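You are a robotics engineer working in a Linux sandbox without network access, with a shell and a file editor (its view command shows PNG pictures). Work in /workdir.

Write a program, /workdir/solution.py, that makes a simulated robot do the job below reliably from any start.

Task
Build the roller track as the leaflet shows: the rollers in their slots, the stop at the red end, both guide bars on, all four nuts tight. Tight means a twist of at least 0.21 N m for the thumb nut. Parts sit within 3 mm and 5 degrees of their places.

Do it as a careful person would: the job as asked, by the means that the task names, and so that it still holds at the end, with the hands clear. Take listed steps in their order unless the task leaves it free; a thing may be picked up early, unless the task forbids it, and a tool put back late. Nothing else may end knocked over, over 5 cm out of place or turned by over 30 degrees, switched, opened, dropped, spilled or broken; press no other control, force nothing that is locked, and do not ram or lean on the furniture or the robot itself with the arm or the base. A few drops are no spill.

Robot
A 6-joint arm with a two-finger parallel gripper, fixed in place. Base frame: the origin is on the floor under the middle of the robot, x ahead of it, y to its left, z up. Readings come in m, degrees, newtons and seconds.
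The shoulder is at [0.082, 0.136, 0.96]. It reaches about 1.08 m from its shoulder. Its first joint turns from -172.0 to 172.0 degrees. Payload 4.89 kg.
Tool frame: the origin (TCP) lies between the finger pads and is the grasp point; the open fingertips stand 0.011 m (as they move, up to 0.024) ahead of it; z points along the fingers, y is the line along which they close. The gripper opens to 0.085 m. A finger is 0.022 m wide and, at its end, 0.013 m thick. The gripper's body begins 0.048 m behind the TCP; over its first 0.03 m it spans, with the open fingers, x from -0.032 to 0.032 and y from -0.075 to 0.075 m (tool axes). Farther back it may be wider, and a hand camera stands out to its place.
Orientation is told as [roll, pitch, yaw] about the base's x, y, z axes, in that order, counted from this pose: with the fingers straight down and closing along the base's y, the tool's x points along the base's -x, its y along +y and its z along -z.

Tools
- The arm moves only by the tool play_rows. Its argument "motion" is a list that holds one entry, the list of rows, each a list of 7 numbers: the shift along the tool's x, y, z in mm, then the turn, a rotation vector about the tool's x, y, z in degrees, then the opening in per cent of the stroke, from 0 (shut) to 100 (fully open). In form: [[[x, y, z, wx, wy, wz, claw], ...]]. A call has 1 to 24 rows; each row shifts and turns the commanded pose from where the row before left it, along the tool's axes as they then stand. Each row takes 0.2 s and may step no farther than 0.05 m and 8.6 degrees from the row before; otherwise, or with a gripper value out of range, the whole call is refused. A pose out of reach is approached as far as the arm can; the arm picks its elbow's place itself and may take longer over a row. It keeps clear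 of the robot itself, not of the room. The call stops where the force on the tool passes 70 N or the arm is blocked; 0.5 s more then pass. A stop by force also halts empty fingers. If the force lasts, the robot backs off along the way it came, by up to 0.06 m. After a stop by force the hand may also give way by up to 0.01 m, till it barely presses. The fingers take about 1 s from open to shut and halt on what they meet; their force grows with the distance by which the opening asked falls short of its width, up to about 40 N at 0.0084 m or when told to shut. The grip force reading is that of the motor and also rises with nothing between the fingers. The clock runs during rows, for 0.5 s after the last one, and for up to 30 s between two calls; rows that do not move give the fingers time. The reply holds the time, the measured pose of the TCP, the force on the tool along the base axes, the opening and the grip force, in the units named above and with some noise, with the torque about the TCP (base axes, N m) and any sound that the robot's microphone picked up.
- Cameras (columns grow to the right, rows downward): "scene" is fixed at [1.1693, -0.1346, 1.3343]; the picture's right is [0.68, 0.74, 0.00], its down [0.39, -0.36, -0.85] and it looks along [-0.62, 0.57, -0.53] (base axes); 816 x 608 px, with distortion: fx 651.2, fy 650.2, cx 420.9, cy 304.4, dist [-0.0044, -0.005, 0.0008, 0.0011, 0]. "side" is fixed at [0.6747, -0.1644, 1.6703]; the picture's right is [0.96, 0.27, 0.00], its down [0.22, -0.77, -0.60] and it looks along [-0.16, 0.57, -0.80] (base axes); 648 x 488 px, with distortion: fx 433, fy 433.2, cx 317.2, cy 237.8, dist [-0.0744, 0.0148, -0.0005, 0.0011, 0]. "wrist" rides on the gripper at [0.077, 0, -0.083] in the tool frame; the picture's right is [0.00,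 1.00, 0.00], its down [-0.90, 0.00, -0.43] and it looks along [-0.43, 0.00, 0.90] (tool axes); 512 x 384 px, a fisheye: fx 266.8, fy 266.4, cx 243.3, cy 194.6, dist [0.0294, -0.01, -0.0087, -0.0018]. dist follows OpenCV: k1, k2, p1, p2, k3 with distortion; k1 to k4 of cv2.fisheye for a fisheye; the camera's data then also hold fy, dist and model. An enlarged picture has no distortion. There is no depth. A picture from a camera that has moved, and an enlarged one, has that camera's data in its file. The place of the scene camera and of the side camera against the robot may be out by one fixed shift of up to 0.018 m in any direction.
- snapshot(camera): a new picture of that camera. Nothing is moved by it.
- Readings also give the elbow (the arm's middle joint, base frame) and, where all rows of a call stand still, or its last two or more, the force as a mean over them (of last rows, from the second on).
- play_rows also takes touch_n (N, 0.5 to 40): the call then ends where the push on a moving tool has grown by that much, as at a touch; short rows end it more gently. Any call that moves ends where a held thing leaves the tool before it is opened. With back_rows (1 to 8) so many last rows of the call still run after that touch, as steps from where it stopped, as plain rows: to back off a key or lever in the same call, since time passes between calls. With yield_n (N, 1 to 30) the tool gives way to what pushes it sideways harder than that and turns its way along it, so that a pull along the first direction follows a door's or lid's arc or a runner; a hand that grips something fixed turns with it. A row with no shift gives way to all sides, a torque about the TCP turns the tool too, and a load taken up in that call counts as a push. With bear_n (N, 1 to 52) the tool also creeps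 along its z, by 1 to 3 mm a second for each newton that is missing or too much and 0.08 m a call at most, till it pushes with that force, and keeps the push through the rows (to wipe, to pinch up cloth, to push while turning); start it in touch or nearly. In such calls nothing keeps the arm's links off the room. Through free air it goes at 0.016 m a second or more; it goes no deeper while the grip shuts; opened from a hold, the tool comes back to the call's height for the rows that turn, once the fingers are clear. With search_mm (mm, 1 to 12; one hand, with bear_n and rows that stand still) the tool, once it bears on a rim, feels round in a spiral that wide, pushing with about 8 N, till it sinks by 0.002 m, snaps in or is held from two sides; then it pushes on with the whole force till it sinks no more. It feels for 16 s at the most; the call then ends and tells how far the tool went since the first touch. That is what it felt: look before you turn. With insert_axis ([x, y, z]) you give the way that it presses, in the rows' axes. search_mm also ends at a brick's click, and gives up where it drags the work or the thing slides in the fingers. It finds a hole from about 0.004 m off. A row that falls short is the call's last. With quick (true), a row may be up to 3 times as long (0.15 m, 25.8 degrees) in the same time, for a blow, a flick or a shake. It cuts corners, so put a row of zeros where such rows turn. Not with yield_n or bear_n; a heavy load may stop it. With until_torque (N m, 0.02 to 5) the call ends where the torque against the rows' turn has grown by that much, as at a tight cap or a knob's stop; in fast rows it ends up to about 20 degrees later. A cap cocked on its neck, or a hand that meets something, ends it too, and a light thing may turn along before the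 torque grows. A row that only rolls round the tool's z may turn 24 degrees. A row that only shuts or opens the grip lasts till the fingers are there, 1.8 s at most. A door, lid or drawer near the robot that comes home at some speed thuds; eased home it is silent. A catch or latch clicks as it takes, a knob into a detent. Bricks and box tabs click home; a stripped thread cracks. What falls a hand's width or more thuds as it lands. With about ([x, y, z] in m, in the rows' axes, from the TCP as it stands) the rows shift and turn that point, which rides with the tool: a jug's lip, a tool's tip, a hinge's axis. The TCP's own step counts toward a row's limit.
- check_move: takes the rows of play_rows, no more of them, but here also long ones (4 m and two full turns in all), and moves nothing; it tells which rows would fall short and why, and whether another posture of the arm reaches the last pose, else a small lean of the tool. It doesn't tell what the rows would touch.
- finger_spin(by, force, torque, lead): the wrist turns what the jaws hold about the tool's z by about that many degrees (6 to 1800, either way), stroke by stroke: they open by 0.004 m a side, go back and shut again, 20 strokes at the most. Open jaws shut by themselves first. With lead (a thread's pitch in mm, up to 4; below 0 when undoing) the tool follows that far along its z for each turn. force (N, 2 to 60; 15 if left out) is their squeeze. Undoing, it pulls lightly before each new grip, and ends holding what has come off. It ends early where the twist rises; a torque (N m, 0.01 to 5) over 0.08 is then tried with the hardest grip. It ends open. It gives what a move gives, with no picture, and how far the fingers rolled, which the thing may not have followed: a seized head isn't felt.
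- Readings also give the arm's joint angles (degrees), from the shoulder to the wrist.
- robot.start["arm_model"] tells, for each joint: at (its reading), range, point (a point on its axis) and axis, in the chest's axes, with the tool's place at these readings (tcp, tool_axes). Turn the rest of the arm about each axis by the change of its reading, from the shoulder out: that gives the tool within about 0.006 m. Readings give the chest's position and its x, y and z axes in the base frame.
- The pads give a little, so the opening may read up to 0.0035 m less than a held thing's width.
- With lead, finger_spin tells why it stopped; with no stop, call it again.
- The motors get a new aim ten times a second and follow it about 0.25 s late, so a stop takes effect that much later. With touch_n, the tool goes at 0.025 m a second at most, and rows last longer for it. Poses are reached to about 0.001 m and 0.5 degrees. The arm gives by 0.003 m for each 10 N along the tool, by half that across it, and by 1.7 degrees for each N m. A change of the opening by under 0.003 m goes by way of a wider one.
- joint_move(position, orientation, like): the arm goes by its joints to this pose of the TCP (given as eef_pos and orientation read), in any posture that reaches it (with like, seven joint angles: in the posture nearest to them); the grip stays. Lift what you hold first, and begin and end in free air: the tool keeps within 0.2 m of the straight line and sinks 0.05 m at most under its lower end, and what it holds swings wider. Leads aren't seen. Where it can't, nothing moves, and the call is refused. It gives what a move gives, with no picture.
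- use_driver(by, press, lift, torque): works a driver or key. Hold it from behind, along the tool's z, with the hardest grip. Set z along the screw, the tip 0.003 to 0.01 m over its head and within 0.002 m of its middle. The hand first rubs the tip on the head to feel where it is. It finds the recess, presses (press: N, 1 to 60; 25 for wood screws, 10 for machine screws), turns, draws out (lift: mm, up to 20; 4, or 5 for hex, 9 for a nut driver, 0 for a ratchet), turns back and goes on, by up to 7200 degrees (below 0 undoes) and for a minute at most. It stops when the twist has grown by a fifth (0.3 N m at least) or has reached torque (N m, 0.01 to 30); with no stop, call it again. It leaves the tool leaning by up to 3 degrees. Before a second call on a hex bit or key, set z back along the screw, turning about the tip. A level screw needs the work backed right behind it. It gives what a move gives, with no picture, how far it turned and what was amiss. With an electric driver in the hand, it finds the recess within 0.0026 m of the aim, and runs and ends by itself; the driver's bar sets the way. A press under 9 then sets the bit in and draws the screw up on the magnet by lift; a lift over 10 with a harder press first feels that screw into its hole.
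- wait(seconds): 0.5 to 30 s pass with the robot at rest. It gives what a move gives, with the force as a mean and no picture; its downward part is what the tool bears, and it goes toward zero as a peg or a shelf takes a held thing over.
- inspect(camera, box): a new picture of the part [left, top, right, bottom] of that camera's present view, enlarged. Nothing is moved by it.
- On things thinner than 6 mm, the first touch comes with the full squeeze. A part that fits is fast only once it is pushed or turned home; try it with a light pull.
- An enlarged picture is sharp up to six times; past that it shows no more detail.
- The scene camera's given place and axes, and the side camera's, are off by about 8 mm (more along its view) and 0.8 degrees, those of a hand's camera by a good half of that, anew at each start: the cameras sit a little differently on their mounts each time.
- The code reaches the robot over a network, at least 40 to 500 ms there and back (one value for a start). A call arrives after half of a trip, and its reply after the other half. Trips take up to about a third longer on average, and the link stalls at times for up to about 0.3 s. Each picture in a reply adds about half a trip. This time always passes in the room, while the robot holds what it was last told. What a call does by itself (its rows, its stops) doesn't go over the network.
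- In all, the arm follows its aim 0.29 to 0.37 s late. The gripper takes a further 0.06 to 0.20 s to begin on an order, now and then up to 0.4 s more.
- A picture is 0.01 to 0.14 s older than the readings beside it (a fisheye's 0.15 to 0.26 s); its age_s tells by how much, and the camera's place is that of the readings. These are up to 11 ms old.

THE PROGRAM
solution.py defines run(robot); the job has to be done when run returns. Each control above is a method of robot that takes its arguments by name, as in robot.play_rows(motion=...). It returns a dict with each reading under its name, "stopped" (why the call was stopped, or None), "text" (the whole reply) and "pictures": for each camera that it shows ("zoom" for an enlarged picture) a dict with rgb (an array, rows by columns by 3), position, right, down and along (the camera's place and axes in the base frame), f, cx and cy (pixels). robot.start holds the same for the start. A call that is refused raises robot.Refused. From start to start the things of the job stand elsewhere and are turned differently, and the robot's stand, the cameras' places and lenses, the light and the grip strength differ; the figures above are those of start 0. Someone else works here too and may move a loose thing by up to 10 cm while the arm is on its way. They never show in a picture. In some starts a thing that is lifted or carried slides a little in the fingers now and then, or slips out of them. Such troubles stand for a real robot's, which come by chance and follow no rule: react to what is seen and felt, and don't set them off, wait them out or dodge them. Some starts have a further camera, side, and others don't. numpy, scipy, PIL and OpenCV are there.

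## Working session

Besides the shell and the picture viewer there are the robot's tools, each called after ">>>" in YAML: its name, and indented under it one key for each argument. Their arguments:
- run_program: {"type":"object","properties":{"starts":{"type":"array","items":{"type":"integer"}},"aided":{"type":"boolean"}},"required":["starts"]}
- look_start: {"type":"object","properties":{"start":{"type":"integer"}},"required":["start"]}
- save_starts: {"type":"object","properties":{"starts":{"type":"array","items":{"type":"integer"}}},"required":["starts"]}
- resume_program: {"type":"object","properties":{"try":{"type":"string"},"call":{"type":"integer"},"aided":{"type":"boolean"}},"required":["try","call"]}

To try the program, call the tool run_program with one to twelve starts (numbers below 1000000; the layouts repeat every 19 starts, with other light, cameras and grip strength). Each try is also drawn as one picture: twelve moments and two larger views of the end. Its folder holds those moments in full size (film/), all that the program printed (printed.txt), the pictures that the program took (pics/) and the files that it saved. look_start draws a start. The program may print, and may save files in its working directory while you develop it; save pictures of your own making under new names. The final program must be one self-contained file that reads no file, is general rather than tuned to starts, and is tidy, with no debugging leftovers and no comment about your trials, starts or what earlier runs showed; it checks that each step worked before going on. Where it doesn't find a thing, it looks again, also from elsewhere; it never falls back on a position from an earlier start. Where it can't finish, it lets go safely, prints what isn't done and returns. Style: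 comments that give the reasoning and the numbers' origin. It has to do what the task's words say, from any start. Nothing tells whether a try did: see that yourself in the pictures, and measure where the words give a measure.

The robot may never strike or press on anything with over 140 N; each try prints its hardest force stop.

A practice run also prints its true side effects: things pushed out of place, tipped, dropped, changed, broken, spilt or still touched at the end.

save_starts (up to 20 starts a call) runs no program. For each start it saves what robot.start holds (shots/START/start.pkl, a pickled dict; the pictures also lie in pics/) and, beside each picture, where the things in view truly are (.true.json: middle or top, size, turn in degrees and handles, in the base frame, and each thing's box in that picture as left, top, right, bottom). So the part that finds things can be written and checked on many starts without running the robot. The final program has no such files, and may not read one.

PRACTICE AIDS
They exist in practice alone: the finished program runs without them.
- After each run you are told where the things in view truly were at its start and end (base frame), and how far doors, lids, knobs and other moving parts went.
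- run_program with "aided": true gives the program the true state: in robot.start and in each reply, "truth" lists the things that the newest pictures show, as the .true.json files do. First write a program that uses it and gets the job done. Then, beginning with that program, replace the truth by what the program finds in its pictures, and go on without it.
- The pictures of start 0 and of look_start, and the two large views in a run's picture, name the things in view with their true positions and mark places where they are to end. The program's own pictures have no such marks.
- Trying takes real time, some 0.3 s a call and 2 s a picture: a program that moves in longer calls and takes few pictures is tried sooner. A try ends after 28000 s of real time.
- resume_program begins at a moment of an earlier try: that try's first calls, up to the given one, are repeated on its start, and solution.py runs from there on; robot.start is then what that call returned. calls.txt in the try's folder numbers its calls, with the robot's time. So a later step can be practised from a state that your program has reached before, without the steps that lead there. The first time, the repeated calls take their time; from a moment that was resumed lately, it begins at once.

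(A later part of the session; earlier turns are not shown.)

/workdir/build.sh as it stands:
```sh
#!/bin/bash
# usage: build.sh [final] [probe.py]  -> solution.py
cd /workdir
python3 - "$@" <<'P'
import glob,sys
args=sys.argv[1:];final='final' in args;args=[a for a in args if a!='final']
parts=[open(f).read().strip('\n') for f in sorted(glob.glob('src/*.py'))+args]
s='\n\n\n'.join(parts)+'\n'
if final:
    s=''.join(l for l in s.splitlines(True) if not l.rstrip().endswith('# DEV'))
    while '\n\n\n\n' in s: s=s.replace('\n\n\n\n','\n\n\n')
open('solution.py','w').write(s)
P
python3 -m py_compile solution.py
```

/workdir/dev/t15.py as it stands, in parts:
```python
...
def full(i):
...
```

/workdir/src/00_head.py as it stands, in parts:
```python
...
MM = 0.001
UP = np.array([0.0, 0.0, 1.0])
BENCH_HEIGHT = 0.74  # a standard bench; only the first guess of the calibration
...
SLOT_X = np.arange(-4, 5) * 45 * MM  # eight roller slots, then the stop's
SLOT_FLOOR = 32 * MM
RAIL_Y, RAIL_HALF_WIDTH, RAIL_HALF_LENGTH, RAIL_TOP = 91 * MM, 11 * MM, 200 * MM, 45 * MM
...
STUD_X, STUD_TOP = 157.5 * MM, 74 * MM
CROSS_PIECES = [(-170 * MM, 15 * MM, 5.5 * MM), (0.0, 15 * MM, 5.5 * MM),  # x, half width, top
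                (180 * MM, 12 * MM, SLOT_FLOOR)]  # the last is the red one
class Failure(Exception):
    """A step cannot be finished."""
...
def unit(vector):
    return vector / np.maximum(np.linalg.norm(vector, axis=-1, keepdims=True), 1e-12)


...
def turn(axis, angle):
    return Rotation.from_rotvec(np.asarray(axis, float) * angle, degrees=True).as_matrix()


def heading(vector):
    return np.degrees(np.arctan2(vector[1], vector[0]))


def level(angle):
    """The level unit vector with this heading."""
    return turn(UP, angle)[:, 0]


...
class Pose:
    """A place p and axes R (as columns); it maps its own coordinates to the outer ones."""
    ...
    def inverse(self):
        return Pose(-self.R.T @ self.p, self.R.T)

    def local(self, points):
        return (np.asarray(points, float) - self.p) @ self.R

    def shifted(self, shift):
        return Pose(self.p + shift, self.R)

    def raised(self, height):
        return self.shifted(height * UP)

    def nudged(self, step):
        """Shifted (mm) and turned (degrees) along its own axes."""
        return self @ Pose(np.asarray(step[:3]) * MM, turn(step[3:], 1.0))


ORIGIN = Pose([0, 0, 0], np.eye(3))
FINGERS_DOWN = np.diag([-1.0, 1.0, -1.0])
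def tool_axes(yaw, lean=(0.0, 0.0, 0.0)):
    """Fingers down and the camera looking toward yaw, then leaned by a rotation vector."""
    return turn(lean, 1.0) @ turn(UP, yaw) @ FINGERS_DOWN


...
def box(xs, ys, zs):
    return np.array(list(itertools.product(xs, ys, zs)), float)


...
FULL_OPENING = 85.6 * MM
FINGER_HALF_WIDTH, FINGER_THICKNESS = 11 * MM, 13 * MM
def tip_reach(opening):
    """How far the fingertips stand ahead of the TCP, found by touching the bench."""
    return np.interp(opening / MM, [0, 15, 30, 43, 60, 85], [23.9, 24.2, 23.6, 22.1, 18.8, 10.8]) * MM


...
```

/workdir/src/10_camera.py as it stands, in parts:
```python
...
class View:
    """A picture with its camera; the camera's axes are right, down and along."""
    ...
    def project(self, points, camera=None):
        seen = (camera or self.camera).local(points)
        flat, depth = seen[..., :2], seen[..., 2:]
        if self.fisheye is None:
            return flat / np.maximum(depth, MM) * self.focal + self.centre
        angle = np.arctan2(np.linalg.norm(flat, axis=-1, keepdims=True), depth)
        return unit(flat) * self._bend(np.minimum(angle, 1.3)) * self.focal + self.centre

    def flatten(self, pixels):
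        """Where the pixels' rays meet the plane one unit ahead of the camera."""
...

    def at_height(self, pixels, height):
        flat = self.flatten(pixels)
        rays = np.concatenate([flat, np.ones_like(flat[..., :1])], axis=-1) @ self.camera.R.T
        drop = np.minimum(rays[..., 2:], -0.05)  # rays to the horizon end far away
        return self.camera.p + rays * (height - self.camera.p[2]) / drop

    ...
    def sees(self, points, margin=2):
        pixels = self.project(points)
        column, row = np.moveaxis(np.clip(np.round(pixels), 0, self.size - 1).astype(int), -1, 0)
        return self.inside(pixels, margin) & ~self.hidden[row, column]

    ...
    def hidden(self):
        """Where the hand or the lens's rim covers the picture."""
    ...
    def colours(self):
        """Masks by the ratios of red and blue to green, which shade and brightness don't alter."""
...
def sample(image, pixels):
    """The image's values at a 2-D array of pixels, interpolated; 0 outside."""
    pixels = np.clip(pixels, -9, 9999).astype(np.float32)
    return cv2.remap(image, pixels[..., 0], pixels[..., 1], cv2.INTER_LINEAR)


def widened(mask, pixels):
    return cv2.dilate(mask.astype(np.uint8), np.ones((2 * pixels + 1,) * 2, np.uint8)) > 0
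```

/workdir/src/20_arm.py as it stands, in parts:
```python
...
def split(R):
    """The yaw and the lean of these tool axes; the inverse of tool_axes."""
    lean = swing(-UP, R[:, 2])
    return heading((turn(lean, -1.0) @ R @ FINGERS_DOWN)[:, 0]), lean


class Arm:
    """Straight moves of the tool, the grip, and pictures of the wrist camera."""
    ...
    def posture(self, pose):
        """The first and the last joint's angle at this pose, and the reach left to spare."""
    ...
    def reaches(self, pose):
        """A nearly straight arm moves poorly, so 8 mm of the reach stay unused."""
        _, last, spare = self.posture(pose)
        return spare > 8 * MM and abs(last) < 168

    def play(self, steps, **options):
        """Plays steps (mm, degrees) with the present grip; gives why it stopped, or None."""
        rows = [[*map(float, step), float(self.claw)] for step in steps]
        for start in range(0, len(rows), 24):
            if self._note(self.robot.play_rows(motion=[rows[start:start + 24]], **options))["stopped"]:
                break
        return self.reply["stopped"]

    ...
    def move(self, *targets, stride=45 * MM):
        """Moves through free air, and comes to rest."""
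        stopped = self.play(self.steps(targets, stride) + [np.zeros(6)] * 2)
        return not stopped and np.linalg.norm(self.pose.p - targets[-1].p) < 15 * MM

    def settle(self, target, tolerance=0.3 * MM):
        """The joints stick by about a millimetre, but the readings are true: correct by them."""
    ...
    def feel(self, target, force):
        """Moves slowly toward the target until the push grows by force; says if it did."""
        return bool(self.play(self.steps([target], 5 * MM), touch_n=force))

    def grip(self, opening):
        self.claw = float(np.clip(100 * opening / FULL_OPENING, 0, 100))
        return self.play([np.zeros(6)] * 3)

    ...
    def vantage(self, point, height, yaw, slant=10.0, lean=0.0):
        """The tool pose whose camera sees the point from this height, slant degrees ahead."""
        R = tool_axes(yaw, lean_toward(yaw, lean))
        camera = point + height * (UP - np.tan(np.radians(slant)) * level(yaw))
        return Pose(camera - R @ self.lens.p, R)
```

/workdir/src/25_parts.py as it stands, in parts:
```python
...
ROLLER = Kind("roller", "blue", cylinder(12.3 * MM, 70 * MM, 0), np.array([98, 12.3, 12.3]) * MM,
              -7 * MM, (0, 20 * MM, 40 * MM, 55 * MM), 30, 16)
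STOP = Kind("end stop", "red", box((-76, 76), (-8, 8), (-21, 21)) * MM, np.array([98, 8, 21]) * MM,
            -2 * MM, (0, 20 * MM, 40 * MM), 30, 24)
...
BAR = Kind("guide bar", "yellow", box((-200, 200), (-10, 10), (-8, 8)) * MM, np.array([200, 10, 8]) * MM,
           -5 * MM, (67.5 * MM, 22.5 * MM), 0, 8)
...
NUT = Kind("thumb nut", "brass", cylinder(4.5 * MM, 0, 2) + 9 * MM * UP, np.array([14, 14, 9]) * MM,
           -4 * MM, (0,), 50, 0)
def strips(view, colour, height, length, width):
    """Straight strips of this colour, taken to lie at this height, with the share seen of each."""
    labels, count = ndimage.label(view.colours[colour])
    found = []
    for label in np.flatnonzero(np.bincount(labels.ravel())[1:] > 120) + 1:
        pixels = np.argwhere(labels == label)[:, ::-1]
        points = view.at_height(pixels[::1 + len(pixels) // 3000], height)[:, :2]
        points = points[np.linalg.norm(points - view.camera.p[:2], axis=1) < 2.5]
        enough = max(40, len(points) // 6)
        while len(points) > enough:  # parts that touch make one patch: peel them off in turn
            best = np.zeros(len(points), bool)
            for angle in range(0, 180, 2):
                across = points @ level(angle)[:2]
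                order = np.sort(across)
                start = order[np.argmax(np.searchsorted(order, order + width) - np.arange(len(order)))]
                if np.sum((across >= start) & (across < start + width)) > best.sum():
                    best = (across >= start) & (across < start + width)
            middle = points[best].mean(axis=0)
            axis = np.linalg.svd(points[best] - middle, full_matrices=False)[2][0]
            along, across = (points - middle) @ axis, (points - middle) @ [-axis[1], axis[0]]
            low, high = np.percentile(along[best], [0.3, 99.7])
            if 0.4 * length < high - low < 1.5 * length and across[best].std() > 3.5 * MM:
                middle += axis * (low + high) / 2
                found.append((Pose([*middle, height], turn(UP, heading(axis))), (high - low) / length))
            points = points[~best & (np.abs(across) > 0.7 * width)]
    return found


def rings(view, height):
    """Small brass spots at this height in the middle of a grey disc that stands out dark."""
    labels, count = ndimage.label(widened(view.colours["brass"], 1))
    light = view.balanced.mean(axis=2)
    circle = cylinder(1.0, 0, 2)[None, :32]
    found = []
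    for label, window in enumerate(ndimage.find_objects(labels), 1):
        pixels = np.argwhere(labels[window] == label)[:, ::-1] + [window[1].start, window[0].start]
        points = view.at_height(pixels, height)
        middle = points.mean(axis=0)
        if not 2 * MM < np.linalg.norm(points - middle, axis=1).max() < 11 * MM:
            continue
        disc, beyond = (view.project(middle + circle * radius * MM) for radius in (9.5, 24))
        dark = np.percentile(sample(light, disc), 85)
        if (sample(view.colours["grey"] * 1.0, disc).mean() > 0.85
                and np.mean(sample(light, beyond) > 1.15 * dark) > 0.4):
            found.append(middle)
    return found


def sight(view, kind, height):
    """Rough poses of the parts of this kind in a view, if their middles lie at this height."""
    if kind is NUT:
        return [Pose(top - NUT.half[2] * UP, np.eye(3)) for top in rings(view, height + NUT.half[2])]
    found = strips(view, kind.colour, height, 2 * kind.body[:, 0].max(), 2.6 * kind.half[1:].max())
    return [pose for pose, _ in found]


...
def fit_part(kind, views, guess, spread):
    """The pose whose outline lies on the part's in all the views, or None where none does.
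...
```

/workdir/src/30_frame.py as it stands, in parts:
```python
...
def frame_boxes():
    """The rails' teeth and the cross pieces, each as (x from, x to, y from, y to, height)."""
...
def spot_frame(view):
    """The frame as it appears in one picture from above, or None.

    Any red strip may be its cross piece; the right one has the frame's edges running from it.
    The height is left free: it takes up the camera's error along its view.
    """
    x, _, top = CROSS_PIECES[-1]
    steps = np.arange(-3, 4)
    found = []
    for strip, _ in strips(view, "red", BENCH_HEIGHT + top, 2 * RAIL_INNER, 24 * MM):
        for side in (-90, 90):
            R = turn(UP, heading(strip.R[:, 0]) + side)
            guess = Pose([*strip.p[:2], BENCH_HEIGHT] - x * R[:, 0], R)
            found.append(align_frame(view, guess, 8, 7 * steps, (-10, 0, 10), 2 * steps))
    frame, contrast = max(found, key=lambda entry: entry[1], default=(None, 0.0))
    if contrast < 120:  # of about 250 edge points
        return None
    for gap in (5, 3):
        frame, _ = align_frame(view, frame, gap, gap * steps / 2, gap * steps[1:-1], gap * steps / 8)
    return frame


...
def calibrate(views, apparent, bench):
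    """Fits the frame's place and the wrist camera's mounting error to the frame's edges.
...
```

View /workdir/view/a.png

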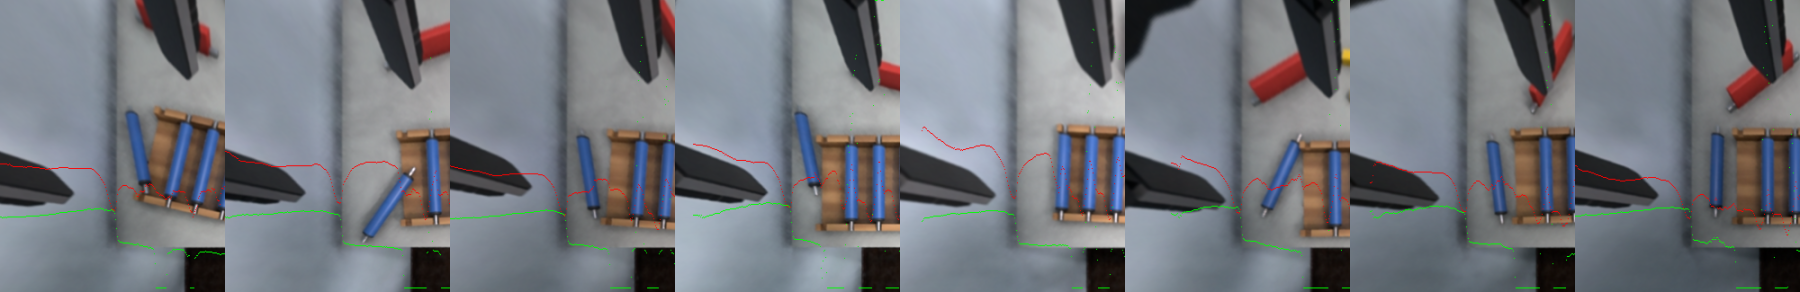

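```bash
cd /workdir; python3 - <<'EOF'
s=open('src/25_parts.py').read()
s=s.replace('''        dark = np.percentile(sample(light, disc), 85)
        if (sample(view.colours["grey"] * 1.0, disc).mean() > 0.85
''','''        darkest, dark = np.percentile(sample(light, disc), [15, 85])
        if (sample(view.colours["grey"] * 1.0, disc).mean() > 0.85 and darkest > 0.5 * dark
''')
s=s.replace('''    found = strips(view, kind.colour, height, 2 * kind.body[:, 0].max(), 2.6 * kind.half[1:].max())
    return [pose for pose, _ in found]
''','''    return strips(view, kind.colour, height, 2 * kind.body[:, 0].max(), 2.6 * kind.half[1:].max())
''')
s=s.replace("taken to lie at this height, with the share seen of each.","taken to lie at this height.")
s=s.replace("found.append((Pose([*middle, height], turn(UP, heading(axis))), (high - low) / length))","found.append(Pose([*middle, height], turn(UP, heading(axis))))")
s+='''

def slide_to_hole(view, bar):
    """The bar slid along itself so that a hole lies where this view shows one, or None.

    Its ends are too far apart for one close picture, and the holes are what has to fit.
    """
    nearest = np.sign(bar.local(view.camera.p)[0]) * STUD_X
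    xs, ys = np.meshgrid(nearest + np.arange(-30, 30, 0.25) * MM, np.arange(-7, 7.1, 0.25) * MM)
    points = bar(np.dstack([xs, ys, np.full_like(xs, BAR.half[2])]))
    pixels, seen = view.project(points), view.sees(points)
    colour = sample(view.balanced, pixels)
    yellow = colour[..., 1] - colour[..., 2]  # low in the hole's shade and in what shows through it
    labels, count = ndimage.label(seen & (yellow < 0.6 * np.median(yellow[seen]))) if seen.any() else (0, 0)
    for label in range(1, count + 1):
        low, high = xs[labels == label].min(), xs[labels == label].max()
        if 6 * MM < high - low < 9.5 * MM and np.ptp(ys[labels == label]) < 10 * MM:
            return bar.shifted(((low + high) / 2 - nearest) * bar.R[:, 0])
    return None
'''
open('src/25_parts.py','w').write(s)
s=open('src/30_frame.py').read()
s=s.replace("for strip, _ in strips","for strip in strips")
open('src/30_frame.py','w').write(s)
EOF
cat > src/40_room.py <<'EOF'
# ---------------------------------------------------------------------------- what is in the way

LEAFLET_SIZE, LEAFLET_LEAN = np.array([0.42, 0.297]), 26.0  # an A3 sheet on a stand


def grid(xs, ys, z, spacing):
    """Points all over a level rectangle."""
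    lines = [np.linspace(low, high, 2 + int((high - low) / spacing)) for low, high in (xs, ys)]
    return box(*lines, (z,))


def on_sheet(sheet, eye, rays):
    """How far inside the leaflet's rim these rays from the eye meet its plane."""
    eye, rays = sheet.local(eye), rays @ sheet.R
    met = eye[:2] - rays[:, :2] * eye[2] / np.minimum(rays[:, 2:], -0.01)
    return np.min(LEAFLET_SIZE / 2 - np.abs(met), axis=1)


def find_leaflet(views, frame):
    """The pose of the sheet that best covers the paper in the views, or None where none does."""
    def sheet(x):
        foot = frame.nudged([x[0], x[1], 0, 0, 0, x[2]]).nudged([0, 0, 0, 90 - LEAFLET_LEAN, 0, 0])
        return foot.nudged([0, LEAFLET_SIZE[1] / 2 / MM, 0, 0, 0, 0])

    def covered(x, blur):
        depth = np.concatenate([on_sheet(sheet(x), view.camera.p, ray) for view, ray in zip(views, rays)])
        return 0.5 + 0.5 * np.tanh(depth / blur)

    rays, paper = [], []
    for view in views:
        mask = ndimage.binary_opening(view.colours["paper"], iterations=2)
        pixels = np.argwhere(~view.hidden[::4, ::4])[:, ::-1] * 4
        rays.append(view.rays(pixels))
        paper.append(ndimage.binary_fill_holes(widened(mask, 1))[pixels[:, 1], pixels[:, 0]])
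    paper, x = np.concatenate(paper), [0.0, 300.0, 0.0]  # it is sought behind the frame
    for blur in (60 * MM, 20 * MM, 6 * MM):
        x = least_squares(lambda x: covered(x, blur) - paper, x).x
    inside = covered(x, MM) > 0.5
    return sheet(x) if inside.sum() > 200 and paper[inside].mean() > 0.4 else None


def find_bench_end(view, frame):
    """Where along the frame the bench's colour gives way to the wall's, beyond the plain end."""
    xs = np.arange(-0.8, -0.4, 2 * MM)
    points = frame(box(xs, np.arange(-0.1, 0.35, 5 * MM), (0,)).reshape(len(xs), -1, 3))
    colour = np.log(sample(view.balanced, view.project(points)) + 6)
    hue = np.ma.masked_array(colour[..., 2] - colour[..., 0], ~view.sees(points))
    steps = np.ma.median(hue[:-4] - hue[4:], axis=1)  # only a line right across counts
    return xs[2 + np.ma.argmax(np.abs(steps))]


def top_of(kind, pose):
    """Points all over the top of the box round a part."""
    corners = pose(box(*np.outer(kind.half, (-1, 1))))
    flat = Pose(pose.p, turn(UP, heading(pose.R[:, 0])))
    high = flat.local(corners).max(axis=0)
    return flat(grid((-high[0], high[0]), (-high[1], high[1]), high[2], 4 * MM))


def clearance(points, opening):
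    """The gap between the hand and points in the tool's axes; negative where they are inside.

    Each block of the hand reaches back without end, which covers its way in as well.
    """
    inner, tip = opening / 2 / MM, tip_reach(opening) / MM
    blocks = np.array([(-11, 11, inner, inner + 13, tip),  # x from, x to, y from, y to, z to
                       (-22, 22, 0, inner + 30, -8),  # the fingers' links
                       (-22, 22, 0, 71, -23),  # their knuckles
                       (-41, 41, 0, 45, -45),  # the palm
                       (-62, 0, 0, 28, -62),  # the plug at the side
                       (0, 108, 0, 20, -66)]) * MM  # the camera
    x, y, z = points[:, :1], np.abs(points[:, 1:2]), points[:, 2:]
    gaps = [blocks[:, 0] - x, x - blocks[:, 1], blocks[:, 2] - y, y - blocks[:, 3], z - blocks[:, 4]]
    return np.max(gaps, axis=0).min(initial=1.0)


@dataclass
class Grasp:
    tool: Pose
    opening: float
    cost: float


def grasps(kind, part, bench):
    """The ways to grip a part, the plainest first."""
    found = []
    width = 2 * kind.half[1]
    yaws = range(0, 360, 15) if kind is NUT else (0, 180)
    pitches = [pitch for pitch in range(-50, 51, 5) if abs(pitch) <= kind.pitch]
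    rolls = [roll for roll in range(-24, 25, 8) if abs(roll) <= kind.roll]
    # The camera stands on the tool's +x side, and there a bar's nearer hole is to be.
    shifts = [(side * grip, rank) for rank, grip in enumerate(kind.grips)
              for side in ((-1,) if kind is BAR or grip == 0 else (-1, 1))]
    for yaw, pitch, roll, (shift, rank), gap in itertools.product(yaws, pitches, rolls, shifts, (6, 3)):
        R = part.R @ turn(UP, yaw) @ FINGERS_DOWN @ turn((0, 1, 0), pitch) @ turn((1, 0, 0), roll)
        opening = width + 2 * gap * MM + (kind is STOP) * kind.half[2] * np.sin(np.radians(abs(roll)))
        # The tool's axis passes through the middle of what the pads hold: a roller's axle.
        pivot = 0.0 if kind is ROLLER else (kind.half[2] + kind.tips) / 2
        along = part.R @ turn(UP, yaw)[:, 0] * shift
        tips = part([0, 0, pivot]) + along + (pivot - kind.tips) / np.cos(np.radians(pitch)) * R[:, 2]
        lowest = tips[2] - abs(R[2, 0]) * FINGER_HALF_WIDTH - abs(R[2, 1]) * (opening / 2 + FINGER_THICKNESS)
        short = max(0.0, bench + 2.5 * MM - lowest) / -R[2, 2]
        if short < (3.5 * MM if kind is ROLLER else 12 * MM):
            cost = rank + abs(pitch) / 6 + abs(roll) / 3 + (6 - gap) / 2 + short / MM / 2
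            found.append(Grasp(Pose(tips - (tip_reach(opening) + short) * R[:, 2], R), opening, cost))
    return sorted(found, key=lambda grasp: grasp.cost)
EOF
python3 - <<'EOF'
s=open('/workdir/src/10_camera.py').read()
s=s.replace('''    def at_height(self, pixels, height):
        flat = self.flatten(pixels)
        rays = np.concatenate([flat, np.ones_like(flat[..., :1])], axis=-1) @ self.camera.R.T
''','''    def rays(self, pixels):
        flat = self.flatten(pixels)
        return unit(np.concatenate([flat, np.ones_like(flat[..., :1])], axis=-1)) @ self.camera.R.T

    def at_height(self, pixels, height):
        rays = self.rays(pixels)
''')
open('/workdir/src/10_camera.py','w').write(s)
s=open('/workdir/src/20_arm.py').read()
s=s.replace('''    def play(self''','''    def within_reach(self, pose):
        """The pose, drawn toward the shoulder as far as the arm needs it."""
        inward = -level(heading(pose.p - self.shoulder))
        for _ in range(3):
            pose = pose.shifted(inward * max(0.0, 10 * MM - self.posture(pose)[2]))
        return pose

    def play(self''')
open('/workdir/src/20_arm.py','w').write(s)
EOF
cat > src/60_job.py <<'EOF'
# ---------------------------------------------------------------------------- the job

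CARRY_HEIGHT = 0.15  # of the TCP over the bench: a held part clears the nuts on their studs
LANE = np.array([[-0.3, -0.1], [0.45, 0.12]])  # over the frame, clear of the leaflet and the wall
STATIONS = [(0.40, 0.0, -45), (0.30, 0.28, -15), (0.0, 0.2, 0), (-0.30, 0.28, 25), (-0.40, 0.0, 45)]


def log(*words):  # DEV
    print(*[np.round(w, 2) if isinstance(w, (float, np.ndarray)) else w for w in words])  # DEV


def show(pose):  # DEV
    return "None" if pose is None else f"{np.round(pose.p / MM, 1)} {np.round(Rotation.from_matrix(pose.R).as_euler('xyz', degrees=True), 1)}"  # DEV


class Job:
    def __init__(self, robot):
        self.robot, self.arm = robot, Arm(robot)
        self.frame = self.leaflet = self.bench_end = None
        self.loose = {}  # for each kind, the rough poses of the parts not yet built in
        self.built = []  # (kind, place)
        self.bumps = np.zeros((0, 3))  # where the fingers met something that was not seen

    # -------------------------------------------------------------------- getting about

    def aloft(self, pose):
        """The pose backed off along the fingers to the carrying height."""
        rise = max(0.0, self.frame.p[2] + CARRY_HEIGHT - pose.p[2])
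        return self.arm.within_reach(pose.shifted(pose.R[:, 2] * rise / pose.R[2, 2]))

    def travel(self, target):
        """Goes up, along the lane, where alone the hand turns, and down to the target."""
        def in_lane(pose):
            x, y, z = self.frame.local(pose.p)
            return self.arm.within_reach(Pose(self.frame([*np.clip([x, y], *LANE), z]), pose.R))

        start, end = self.aloft(self.arm.pose), self.aloft(target)
        turned = Rotation.from_matrix(start.R.T @ end.R).magnitude()
        nearby = np.linalg.norm(end.p - start.p) < 0.06 and turned < 0.3
        way = [start, end] if nearby else [start, in_lane(start), in_lane(end), end]
        return self.arm.move(*way, target)

    def look_at(self, point, height, yaw, slant):
        """A picture of a point in the frame's axes; yaw 0 looks across the frame."""
        pose = self.arm.vantage(self.frame(point), height, heading(self.frame.R[:, 1]) + yaw, slant)
        self.travel(self.arm.within_reach(pose))
        return self.arm.picture()

    # -------------------------------------------------------------------- finding things

    def search_frame(self):
        """Looks where the scene camera shows red and yellow, then all round."""
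        arm = self.arm
        picture = self.robot.start["pictures"]["scene"]
        scene = View(picture, np.median(picture["rgb"], axis=(0, 1)) / np.median(picture["rgb"]))
        points = scene.at_height(np.argwhere(scene.colours["red"] | scene.colours["yellow"])[:, ::-1],
                                 BENCH_HEIGHT) - arm.shoulder
        points = points[np.linalg.norm(points, axis=1) < 1.0]
        hint = heading(np.median(points, axis=0) if len(points) else arm.pose.p)
        for aside in (0, 25, -25, 50, -50, 75, -75):
            spot = np.array([*arm.shoulder[:2], BENCH_HEIGHT]) + 0.55 * level(hint + aside)
            pose = arm.vantage(spot, 0.42, hint + aside, slant=12)
            arm.move(arm.pose.raised(max(0.0, pose.p[2] - arm.pose.p[2])), pose)
            self.frame = spot_frame(arm.picture())
            if self.frame is not None:
                view = self.look_at([0, 0, 0], 0.34, 0, 10)
                self.frame = spot_frame(view)
            if self.frame is not None:
                bays = self.frame(box((-0.11, -0.06, 0.06, 0.11), (-0.04, 0.04), (0,)))
                tint = np.median(sample(view.rgb, view.project(bays)[None])[0], axis=0)
                arm.tint = tint / tint[1]
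                return
        raise Failure("the track's frame was not found")

    def feel_bench_height(self):
        """Touches the red cross piece, which the frame holds at a known height."""
        x, _, top = CROSS_PIECES[-1]
        self.arm.grip(0.0)
        above = Pose(self.frame([x, 0, top + 0.05]), tool_axes(heading(self.frame.R[:, 1])))
        self.travel(above)
        if not self.arm.feel(above.raised(-0.06), 3):
            raise Failure("the frame is not where it was seen")
        return self.arm.pose.p[2] - tip_reach(0.0) - top

    def find_frame(self):
        arm = self.arm
        for _ in range(3):
            self.search_frame()
            across, views = heading(self.frame.R[:, 1]), []
            # Half a turn sets the camera's error apart from the frame's place, and two heights
            # set its shift apart from its tilt.
            for x, height, yaw in ((0.08, 0.3, -90), (0.13, 0.2, -90), (0.1, 0.27, 0),
                                   (-0.1, 0.27, 0), (-0.12, 0.2, 90), (-0.08, 0.3, 90)):
                arm.move(arm.vantage(self.frame([x, 0, 0]), height, across + yaw, slant=0))
                views.append(arm.close_up(arm.pose([0, 0, 0.5]), 170))
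            bench = self.feel_bench_height()
            self.frame, arm.mount, agreement = calibrate(views, self.frame, bench)
            arm.grip(FULL_OPENING)
            log("frame", show(self.frame), "mount", show(arm.mount), agreement)  # DEV
            if agreement > 0.6:
                return
            arm.mount = ORIGIN
        raise Failure("the frame could not be measured")

    def sightings(self, view, kind):
        """The loose parts of a kind in a view: not drawn ones, built-in ones or the frame's own."""
        def taken_for(pose, place):  # a higher thing shows on the same ray
            spot = view.at_height(view.project(pose.p), place.p[2])
            aside = np.abs(place.local(spot)[:2])
            parallel = kind is NUT or abs(pose.R[:, 0] @ place.R[:, 0]) > 0.99
            return parallel and np.all(aside < kind.half[:2] + [0, 2 * MM])

        fixed = [place for other, place in self.built if other is kind]
        if kind is STOP:
            fixed.append(self.frame.nudged([SLOT_X[-1] / MM, 0, SLOT_FLOOR / MM / 2, 0, 0, 90]))
        found = sight(view, kind, self.frame.p[2] + (20 * MM if kind is ROLLER else kind.half[2]))
        found = [pose for pose in found if not any(taken_for(pose, place) for place in fixed)
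                 and np.linalg.norm(pose.p - self.arm.shoulder) < 1.2]
        if self.leaflet is None:
            return found
        return [pose for pose in found
                if on_sheet(self.leaflet, view.camera.p, unit(pose.p - view.camera.p)[None]) < 0]

    def survey(self):
        """Looks over the whole bench for the loose parts and for what stands in the way."""
        self.arm.grip(FULL_OPENING)
        views = [self.look_at([x, y, 0], 0.36, yaw, 22) for x, y, yaw in STATIONS]
        self.leaflet = find_leaflet(views[1:4], self.frame)
        self.bench_end = find_bench_end(views[4], self.frame)
        for kind in (ROLLER, STOP, BAR, NUT):
            found = [(np.linalg.norm(pose.p - view.camera.p), pose)
                     for view in views for pose in self.sightings(view, kind)]
            self.loose[kind] = []
            for _, pose in sorted(found, key=lambda entry: entry[0]):  # the nearest view is best
                if not any(same_part(kind, pose, other) for other in self.loose[kind]):
                    self.loose[kind].append(pose)
        log("survey", [len(v) for v in self.loose.values()], "end", self.bench_end, self.leaflet and show(self.frame.inverse() @ self.leaflet))  # DEV

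    def obstacles(self, kind, part, view=None):
        """Points on top of all that stands round a part."""
        teeth, crosses = frame_boxes()
        points = [self.frame(grid(face[:2], face[2:4], face[4], 4 * MM)) for face in teeth + crosses]
        points += [self.frame(box((-STUD_X, STUD_X), (-RAIL_Y, RAIL_Y), (STUD_TOP,))), self.bumps]
        points += [top_of(*entry) for entry in self.built]
        wall = grid((0, 0.4), (-0.3, 0.6), self.bench_end - 12 * MM, 10 * MM)  # it is 15 mm behind
        points.append(self.frame(wall[:, ::-1]))
        if self.leaflet is not None:
            points.append(self.leaflet(grid(*np.outer(LEAFLET_SIZE / 2, (-1, 1)), 0, 10 * MM)))
        if view is not None:
            others = ~widened(view.cover(part(kind.body * 1.05)), 4)
            for other in (ROLLER, STOP, BAR):
                mask = ndimage.binary_erosion(view.colours[other.colour]) & others
                pixels = np.argwhere(mask[::3, ::3])[:, ::-1] * 3
                middle = part.p[2] if other is kind else self.frame.p[2] + other.half[2]
                points.append(view.at_height(pixels, middle) + other.half[2] * UP)
            points += [nut(NUT.body * [3, 3, 1]) for nut in self.sightings(view, NUT)
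                       if kind is not NUT or not same_part(NUT, nut, part)]
        points = np.vstack(points)
        return points[np.linalg.norm(points[:, :2] - part.p[:2], axis=1) < 0.25]

    # -------------------------------------------------------------------- picking up

    def plan(self, kind, part, obstacles, roomy=1 * MM):
        """The plainest grasp that the arm reaches with room round the hand, or None."""
        best, least = None, np.inf
        for grasp in grasps(kind, part, self.frame.p[2]):
            if grasp.cost >= least:
                break
            if self.arm.reaches(grasp.tool) and self.arm.reaches(grasp.tool.nudged([0, 0, -55, 0, 0, 0])):
                gap = clearance(grasp.tool.local(obstacles), grasp.opening)
                turned = Rotation.from_matrix(self.arm.pose.R.T @ grasp.tool.R).magnitude()
                cost = grasp.cost + max(0.0, 5 - gap / MM) + 0.3 * turned
                cost += max(0.0, 2 - self.arm.posture(grasp.tool)[2] / 0.02)
                if gap > roomy and cost < least:
                    best, least = grasp, cost
        return best

    def next_part(self, kind, place):
        """The loose part to take next: first any that lies in the frame, then the nearest."""
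        def rank(pose):
            x, y, _ = np.abs(self.frame.local(pose.p))
            if x < RAIL_HALF_LENGTH + 20 * MM and y < RAIL_Y + RAIL_HALF_WIDTH:
                return -1.0
            return -y if kind is BAR else np.linalg.norm(pose.p - place.p)  # outer bars make room

        for _ in range(2):
            if self.loose.get(kind):
                return self.loose[kind].pop(int(np.argmin([rank(pose) for pose in self.loose[kind]])))
            self.survey()
        raise Failure(f"no loose {kind.name} was found")

    def locate(self, kind, rough):
        """Goes over a part and measures it; gives its pose and the picture, or None."""
        for _ in range(3):
            grasp = self.plan(kind, rough, self.obstacles(kind, rough), roomy=-1.0)
            if grasp is None:
                return None
            self.travel(self.aloft(grasp.tool))
            self.arm.grip(60 * MM)
            view = self.arm.picture()
            seen = [pose for pose in self.sightings(view, kind) if apart(kind, pose, rough) < 0.13]
            if not seen:
                return None
            found = min(seen, key=lambda pose: apart(kind, pose, rough))
            if kind is BAR and same_part(kind, found, rough):  # one end is out of the picture
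                found = found.shifted(found.local(rough.p)[0] * found.R[:, 0])
            part = measure(kind, [view], found, [8, 5, 15, 0.01, 5, 5])
            log("locate", kind.name, show(self.frame.inverse() @ found), show(part and self.frame.inverse() @ part))  # DEV
            if part is not None and apart(kind, part, rough) < 25 * MM:
                return part, view
            rough = part or found
        return None

    def fetch(self, kind, place):
        """Picks up a loose part of this kind; gives its pose in the tool's axes."""
        arm = self.arm
        for _ in range(10):
            located = self.locate(kind, self.next_part(kind, place))
            if located is None:
                continue
            part, view = located
            self.loose[kind] = [pose for pose in self.loose[kind] if not same_part(kind, pose, part)]
            self.loose[kind].append(part)
            obstacles = self.obstacles(kind, part, view)
            grasp = self.plan(kind, part, obstacles)
            if grasp is None:
                self.drag(kind, part, obstacles)
                continue
            # It may have been moved meanwhile, and a near picture is more exact.
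            arm.grip(grasp.opening)
            self.travel(grasp.tool.nudged([0, 0, -55, 0, 0, 0]))
            near = measure(kind, [view, self.close_up(kind, part)], part, [3, 3, 5, 0.01, 3, 3])
            log("near", show(near and self.frame.inverse() @ near), "grasp", show(part.inverse() @ grasp.tool), grasp.opening / MM)  # DEV
            if near is None or apart(kind, near, part) > 6 * MM:
                continue
            if self.take(kind, near @ part.inverse() @ grasp.tool, grasp.opening):
                self.loose[kind].pop()
                held = arm.pose.inverse() @ near
                held = held.shifted([0, -held.p[1], 0])  # the fingers centre it
                arm.move(arm.pose.nudged([0, 0, -55, 0, 0, 0]), stride=15 * MM)
                log("lifted", show(held), arm.width / MM, arm.force, np.array(arm.reply["ft_torque"]))  # DEV
                return held
        raise Failure(f"no {kind.name} could be picked up")

    def close_up(self, kind, part):
        return self.arm.close_up(part([0, 0, kind.half[2]]), 45) if kind is NUT else \
            self.arm.close_up(self.arm.pose([0.02, 0, 0.05]), 180)

    def take(self, kind, tool, opening):
        """Lowers the fingers round a part and shuts them; says if they hold it."""
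        arm = self.arm
        arm.settle(tool.nudged([0, 0, -35, 0, 0, 0]), 0.6 * MM)
        arm.feel(tool, 4)
        short = -tool.local(arm.pose.p)[2]
        log("take: miss", tool.local(arm.pose.p) / MM, arm.force, arm.reply["stopped"] and "touched")  # DEV
        if short > 3.5 * MM:
            sides = box((-5 * MM, 5 * MM), (-1, 1), (tip_reach(opening),))
            sides[:, 1] *= (opening + FINGER_THICKNESS) / 2
            self.bumps = np.vstack([self.bumps, arm.pose(sides)])
        else:
            arm.settle(tool.nudged([0, 0, -max(0.0, short / MM + 0.5) * bool(arm.reply["stopped"]), 0, 0, 0]), 0.6 * MM)
            arm.grip(0.0)
            if self.holds(kind):
                return True
            arm.grip(opening)
        arm.move(tool.nudged([0, 0, -55, 0, 0, 0]), stride=15 * MM)
        return False

    def holds(self, kind):
        """The pads give, so the opening reads up to 3.5 mm less than the part is wide."""
        return -5.5 * MM < self.arm.width - 2 * kind.half[1] < 2 * MM

    def drag(self, kind, part, obstacles):
        raise Failure("drag")

    # -------------------------------------------------------------------- building in

    def tool_for(self, kind, held, place):
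        """The tool pose that puts the held part in its place, whichever way round is nearer."""
        if kind is ROLLER:  # it is round, so the hand need not lean across it
            side = unit(np.cross([0, 0, -1], held.R[:, 0]))
            held = Pose(held.p, np.column_stack([held.R[:, 0], side, np.cross(held.R[:, 0], side)]))
        options = [place.nudged([0, 0, 0, 0, 0, yaw]) @ held.inverse() for yaw in (0, 180)]
        return min(options, key=lambda tool: abs(self.arm.posture(tool)[1]))

    def in_hand(self, kind, held):
        """Measures the held part anew, since it may have slid."""
        view = self.close_up(kind, self.arm.pose @ held)
        part = measure(kind, [view], view.tool @ held, [4, 0.5, 3, 0.01 if kind is ROLLER else 0.5, 6, 0.5])
        log("in hand", show(part and view.tool.inverse() @ part))  # DEV
        return part and view.tool.inverse() @ part

    def seat(self, kind, held, place, entry):
        """Lowers the held part into its place, from entry above it; says if it went home."""
        arm = self.arm
        for miss in ((0, 0), (0, 0), (1.5, 0), (-1.5, 0), (0, 1.5), (0, -1.5)):
            # It is measured where nothing of its own colour lies behind it.
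            aside = -unit(place.p - self.frame.p) * [1, 1, 0] * (0.0 if kind is ROLLER else 0.06)
            self.travel(self.tool_for(kind, held, place).shifted(aside + 0.06 * UP))
            if not self.holds(kind):
                return False
            held = self.in_hand(kind, held) or held
            tool = self.tool_for(kind, held, place.nudged([*miss, 0, 0, 0, 0]))
            arm.move(tool.raised(0.06), tool.raised(entry), stride=15 * MM)
            arm.settle(tool.raised(entry))
            log("entry", (arm.pose.p - tool.p) @ self.frame.R / MM)  # DEV
            arm.feel(tool.raised(-3 * MM), 5)
            log("seat", (arm.pose.p - tool.p) @ self.frame.R / MM, arm.force, np.array(arm.reply["ft_torque"]), arm.reply["stopped"] and "touched")  # DEV
            if arm.pose.p[2] - tool.p[2] < 2.5 * MM:
                arm.grip(2 * kind.half[1] + 6 * MM)
                arm.move(arm.pose.nudged([0, 0, -60, 0, 0, 0]), stride=15 * MM)
                return True
            arm.move(arm.pose.raised(entry), stride=15 * MM)
        raise Failure(f"a {kind.name} does not go into its place")

    def sits(self, view, kind, place):
        """Whether the part's colour fills its place in this view."""
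        cover = ndimage.binary_erosion(view.cover(place(kind.body)), iterations=2) & ~view.hidden
        filled = ndimage.binary_fill_holes(view.colours[kind.colour])[cover]
        log("sits", kind.name, len(filled), float(filled.mean()))  # DEV
        return len(filled) > 100 and filled.mean() > 0.9

    def build_in(self, kind, place, entry):
        for _ in range(4):
            if self.seat(kind, self.fetch(kind, place), place, entry):
                if self.sits(self.close_up(kind, place), kind, place):
                    self.built.append((kind, place))
                    return
            self.loose[kind] = []  # wherever it fell, it has to be found again
        raise Failure(f"a {kind.name} does not stay in its place")

    def build(self):
        self.find_frame()
        self.survey()
        for x in SLOT_X[:-1]:  # the axle is 8 mm thick; the body sinks 22 mm between the rails
            self.build_in(ROLLER, self.frame.nudged([x / MM, 0, SLOT_FLOOR / MM + 4, 0, 0, 90]), 25 * MM)
        self.build_in(STOP, self.frame.nudged([SLOT_X[-1] / MM, 0, SLOT_FLOOR / MM + 21, 0, 0, 90]), 17 * MM)
        for y in (-RAIL_Y, RAIL_Y):
            self.build_in(BAR, self.frame.nudged([0, y / MM, RAIL_TOP / MM + 8, 0, 0, 0]), 33 * MM)


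def apart(kind, one, other):
    """How far two sightings are apart; a long part may be seen only in part."""
    along, across, _ = np.abs(one.local(other.p))
    return np.hypot(max(0.0, along - 0.5 * kind.half[0] * (kind is BAR)), across)


def same_part(kind, one, other):
    along, across, _ = np.abs(one.local(other.p))
    return along < 1.2 * kind.half[0] and across < 1.6 * kind.half[1:].max()


def measure(kind, views, guess, spread):
    part = fit_part(kind, views, guess, np.array(spread, float))
    return slide_to_hole(views[-1], part) if kind is BAR and part is not None else part


def run(robot):
    job = Job(robot)
    try:  # DEV
        job.build()
    finally:  # DEV
        import pickle  # DEV
        pickle.dump((job.frame.p, job.frame.R, job.arm.mount.p, job.arm.mount.R, job.arm.tint, job.arm.lens.p, job.arm.lens.R), open("state.pkl", "wb"))  # DEV
EOF
./build.sh; cd dev; cat > t19.py <<'EOF'
from t15 import *
for i in (0,1,2,3,8,13,16,17):
    a,W,Z,f=full(i);j=Job(a.robot);j.frame=f;it=iter(W[8:]);j.look_at=lambda *x:next(it);j.arm.grip=lambda *x:0
    t=time.time();j.survey();out=[]
    for K in j.loose:
        for p in j.loose[K]:
            g=j.plan(K,p,j.obstacles(K,p))
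            if g is None or g.cost>1: out.append((K.name,f.local(p.p)[:2].round(2).tolist(),g and round(g.cost,1),g and round(np.linalg.norm(split(g.tool.R)[1]))))
    print('   ',round(time.time()-t,1),out)
EOF
python3 t19.py
```

```text
survey [8, 1, 2, 4] end -0.54 [-43.7 359.8 133.5] [64.   0.  -6.2]
    5.0 [('roller', [-0.48, 0.06], np.float64(2.0), 0), ('end stop', [-0.41, 0.32], np.float64(6.0), 30), ('thumb nut', [0.29, 0.39], np.float64(5.4), 25)]
survey [8, 1, 2, 4] end -0.41 [ 38.  362.4 133.5] [64.   0.   8.4]
    4.8 [('roller', [-0.43, -0.06], np.float64(13.5), 29), ('end stop', [-0.35, 0.28], np.float64(5.3), 16), ('thumb nut', [0.3, 0.31], np.float64(4.0), 20), ('thumb nut', [0.31, 0.36], np.float64(11.2), 45)]
survey [8, 1, 2, 4] end -0.54 [ 85.1 383.9 133.5] [64.   0.  -4.8]
    2.5 [('roller', [-0.48, 0.01], np.float64(2.0), 0), ('end stop', [-0.29, 0.28], np.float64(1.7), 10), ('guide bar', [-0.03, 0.13], None, None)]
survey [8, 1, 2, 4] end -0.42 [106.6 362.7 133.5] [64.  0. -7.]
    5.8 [('roller', [-0.4, -0.01], None, None), ('roller', [-0.5, 0.06], np.float64(7.3), 13), ('guide bar', [0.03, 0.14], np.float64(5.7), 8), ('thumb nut', [0.22, 0.08], np.float64(1.7), 10)]
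survey [8, 1, 2, 4] end -0.42 [ 42.3 385.3 133.5] [64.   0.  -4.2]
    7.0 [('roller', [-0.37, 0.01], np.float64(5.3), 16), ('roller', [-0.43, 0.01], None, None)]
survey [8, 1, 2, 4] end -0.41 [ 28.2 374.5 133.5] [64.  0. -2.]
    5.1 [('roller', [-0.44, 0.0], np.float64(14.7), 34), ('end stop', [-0.44, 0.21], np.float64(14.2), 34)]
survey [8, 1, 2, 4] end -0.43 [-53.3 299.  133.5] [64.   0.   2.1]
    5.4 [('roller', [-0.47, 0.0], None, None), ('guide bar', [0.01, 0.12], None, None), ('guide bar', [-0.02, 0.19], np.float64(4.4), 8)]
survey [8, 1, 2, 5] end -0.44 [-30.7 388.6 133.5] [64.   0.   1.5]
    5.0 [('roller', [-0.48, 0.02], None, None)]
```

```bash
cd /workdir; python3 - <<'EOF'
s=open('src/40_room.py').read()
s=s.replace('''    hue = np.ma.masked_array(colour[..., 2] - colour[..., 0], ~view.sees(points))
    steps = np.ma.median(hue[:-4] - hue[4:], axis=1)  # only a line right across counts
    return xs[2 + np.ma.argmax(np.abs(steps))]
''','''    hue, seen = colour[..., 2] - colour[..., 0], view.sees(points)
    steps = np.abs(hue[:-4] - hue[4:]) > 0.04
    both = seen[:-4] & seen[4:]
    across = np.sum(steps & both, axis=1) / np.maximum(both.sum(axis=1), 30)
    return xs[2 + np.argmax(across)]  # only the bench's end runs right across
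''')
open('src/40_room.py','w').write(s)
s=open('dev/t19.py').read()
s=s.replace("g and round(g.cost,1)","g and round(float(g.cost),1)")
s+="print([f.local(p.p).round(2) for p in j.loose[NUT]])\n"
open('dev/t19.py','w').write(s)
EOF
./build.sh; cd dev; python3 t19.py
```

```text
survey [8, 1, 2, 4] end -0.54 [-43.7 359.8 133.5] [64.   0.  -6.2]
    4.0 [('roller', [-0.48, 0.06], 2.0, 0), ('end stop', [-0.41, 0.32], 6.0, 30), ('thumb nut', [0.29, 0.39], 5.4, 25)]
survey [8, 1, 2, 4] end -0.54 [ 38.  362.4 133.5] [64.   0.   8.4]
    3.5 [('end stop', [-0.35, 0.28], 5.3, 16), ('thumb nut', [0.3, 0.31], 4.0, 20), ('thumb nut', [0.31, 0.36], 11.2, 45)]
survey [8, 1, 2, 4] end -0.54 [ 85.1 383.9 133.5] [64.   0.  -4.8]
    3.2 [('roller', [-0.48, 0.01], 2.0, 0), ('end stop', [-0.29, 0.28], 1.7, 10), ('guide bar', [-0.03, 0.13], None, None)]
survey [8, 1, 2, 4] end -0.54 [106.6 362.7 133.5] [64.  0. -7.]
    3.7 [('roller', [-0.5, 0.06], 5.7, 8), ('guide bar', [0.03, 0.14], 5.7, 8), ('thumb nut', [0.22, 0.08], 1.7, 10)]
survey [8, 1, 2, 4] end -0.54 [ 42.3 385.3 133.5] [64.   0.  -4.2]
    3.5 []
survey [8, 1, 2, 4] end -0.55 [ 28.2 374.5 133.5] [64.  0. -2.]
    3.5 [('end stop', [-0.44, 0.21], 5.3, 16)]
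survey [8, 1, 2, 4] end -0.54 [-53.3 299.  133.5] [64.   0.   2.1]
    3.0 [('guide bar', [0.01, 0.12], None, None), ('guide bar', [-0.02, 0.19], 4.4, 8)]
survey [8, 1, 2, 5] end -0.54 [-30.7 388.6 133.5] [64.   0.   1.5]
    2.8 []
[array([0.28, 0.2 , 0.01]), array([-0.33, -0.17,  0.01]), array([0.33, 0.17, 0.01]), array([0.36, 0.31, 0.01]), array([0.26, 0.35, 0.01])]
```

>>> run_program:
  starts: [4]
  aided: true

```text
start 4: the program crashed; ended at 159 s after 101 calls; force stops 0; side effects: roller is still touched; picture: runs/010_start4/film.png
truly, at the start (base frame, m): track roller middle [0.142, 0.779, 0.766], turned -59.0 degrees; track roller middle [0.171, 0.731, 0.766], turned -59.0 degrees; track roller middle [0.199, 0.683, 0.766], turned -59.0 degrees; track roller middle [0.228, 0.635, 0.766], turned -59.0 degrees; track roller middle [0.6, 0.267, 0.766], turned -45.0 degrees; track roller middle [0.64, 0.228, 0.766], turned -45.0 degrees; track roller middle [0.679, 0.188, 0.766], turned -45.0 degrees; track roller middle [0.719, 0.149, 0.766], turned -45.0 degrees; end stop middle [0.323, 0.849, 0.761], turned 30.0 degrees; guide bar middle [0.649, 0.607, 0.748], turned 138.0 degrees; guide bar middle [0.52, 0.565, 0.748], turned -43.0 degrees; thumb nut middle [0.732, 0.411, 0.749], turned -50.0 degrees; thumb nut middle [0.736, 0.345, 0.749], turned -146.0 degrees; thumb nut middle [0.653, 0.513, 0.749], turned -176.0 degrees; thumb nut middle [0.842, 0.506, 0.749], turned 163.0 degrees; roller holder middle [0.185, 0.707, 0.755], turned -59.0 degrees
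truly, at the end (base frame, m): track roller middle [0.14, 0.783, 0.766], turned -59.0 degrees; track roller middle [0.169, 0.735, 0.766], turned -59.0 degrees; track roller middle [0.197, 0.687, 0.766], turned -59.0 degrees; track roller middle [0.307, 0.599, 0.821], turned -45.0 degrees; track roller middle [0.6, 0.267, 0.766], turned -45.0 degrees; track roller middle [0.64, 0.228, 0.766], turned -45.0 degrees; track roller middle [0.679, 0.188, 0.766], turned -45.0 degrees; track roller middle [0.719, 0.149, 0.766], turned -45.0 degrees; end stop middle [0.323, 0.849, 0.761], turned 30.0 degrees; guide bar middle [0.649, 0.607, 0.748], turned 138.0 degrees; guide bar middle [0.52, 0.565, 0.748], turned -43.0 degrees; thumb nut middle [0.732, 0.411, 0.749], turned -50.0 degrees; thumb nut middle [0.736, 0.345, 0.749], turned -146.0 degrees; thumb nut middle [0.653, 0.513, 0.749], turned -176.0 degrees; thumb nut middle [0.842, 0.506, 0.749], turned 163.0 degrees; roller holder middle [0.183, 0.711, 0.755], turned -59.0 degrees
frame [435.5 483.1 740.1] [  0.    0.  -45.2] mount [ 5.   4.5 -3.9] [-0.4  0.3  0.3] 0.63
survey [9, 3, 2, 5] end -0.56 [ -8.9 378.8 133.5] [64.   0.   6.5]
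locate roller [-255.   -21.1   20. ] [ 0.   0.  75.4] [-257.5  -28.6   30.2] [-0.  -0.9 75.5]
near [-257.7  -28.9   29.8] [-0.  -1.3 75.6] grasp [ 0.   0.  15.8] [180.   0. 180.] 36.6
take: miss [-0.28  0.29 -0.99] [-0.4  0.4 -0.7] None
lifted [ 0.3  0.  17.2] [-179.5   -0.   179.9] 24.8 [-0.16 -0.22 -0.98] [ 0.   -0.03 -0.01]
in hand [-0.7  4.5 18. ] [-179.5    2.  -178.2]
entry [-0.94 -1.21 24.24]
seat [-0.59 -0.86 19.94] [-0.6 -1.5  0.2] [ 0.04 -0.09 -0.05] touched
in hand [ 1.5  6.1 21.6] [-179.5    5.2 -179.2]
entry [ 0.38 -0.24 24.59]
seat [ 0.39 -0.38 20.39] [ 0.4 -0.4 -1.5] [ 0.02 -0.01  0.  ] touched
in hand [ 1.5  6.3 21.5] [-179.6    6.9 -179.5]
entry [ 1.700e-01 -2.000e-02  2.483e+01]
seat [-0.04  0.19 20.73] [ 0.1 -0.2 -1.1] [0.04 0.01 0.01] touched
in hand [ 1.5  6.4 21.4] [-179.6    7.6 -179.6]
entry [-0.15 -0.51 25.53]
seat [-0.29  0.19 20.73] [-0.4 -0.5 -1. ] [ 0.03 -0.05 -0.01] touched
in hand [ 1.5  6.5 21.9] [-179.6    9.  -179.7]
entry [ 0.56  0.07 24.6 ]
seat [ 0.2  -0.14 20.  ] [-0.5 -0.4 -1. ] [-0.01  0.01  0.  ] touched
in hand [ 1.5  6.4 22. ] [-179.6    9.6 -179.7]
entry [ 0.33  0.36 24.72]
seat [-0.31  0.28 19.42] [-0.1 -0.3 -0.9] [ 0.   -0.01 -0.03] touched
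Traceback (most recent call last):
  File "solution.py", line 1157, in run
    job.build()
    ~~~~~~~~~^^
  File "solution.py", line 1132, in build
    self.build_in(ROLLER, self.frame.nudged([x / MM, 0, SLOT_FLOOR / MM + 4, 0, 0, 90]), 25 * MM)
    ~~~~~~~~~~~~~^^^^^^^^^^^^^^^^^^^^^^^^^^^^^^^^^^^^^^^^^^^^^^^^^^^^^^^^^^^^^^^^^^^^^^^^^^^^^^^^
  File "solution.py", line 1121, in build_in
    if self.seat(kind, self.fetch(kind, place), place, entry):
       ~~~~~~~~~^^^^^^^^^^^^^^^^^^^^^^^^^^^^^^^^^^^^^^^^^^^^^
  File "solution.py", line 1110, in seat
    raise Failure(f"a {kind.name} does not go into its place")
<run_path>.Failure: a roller does not go into its place
```

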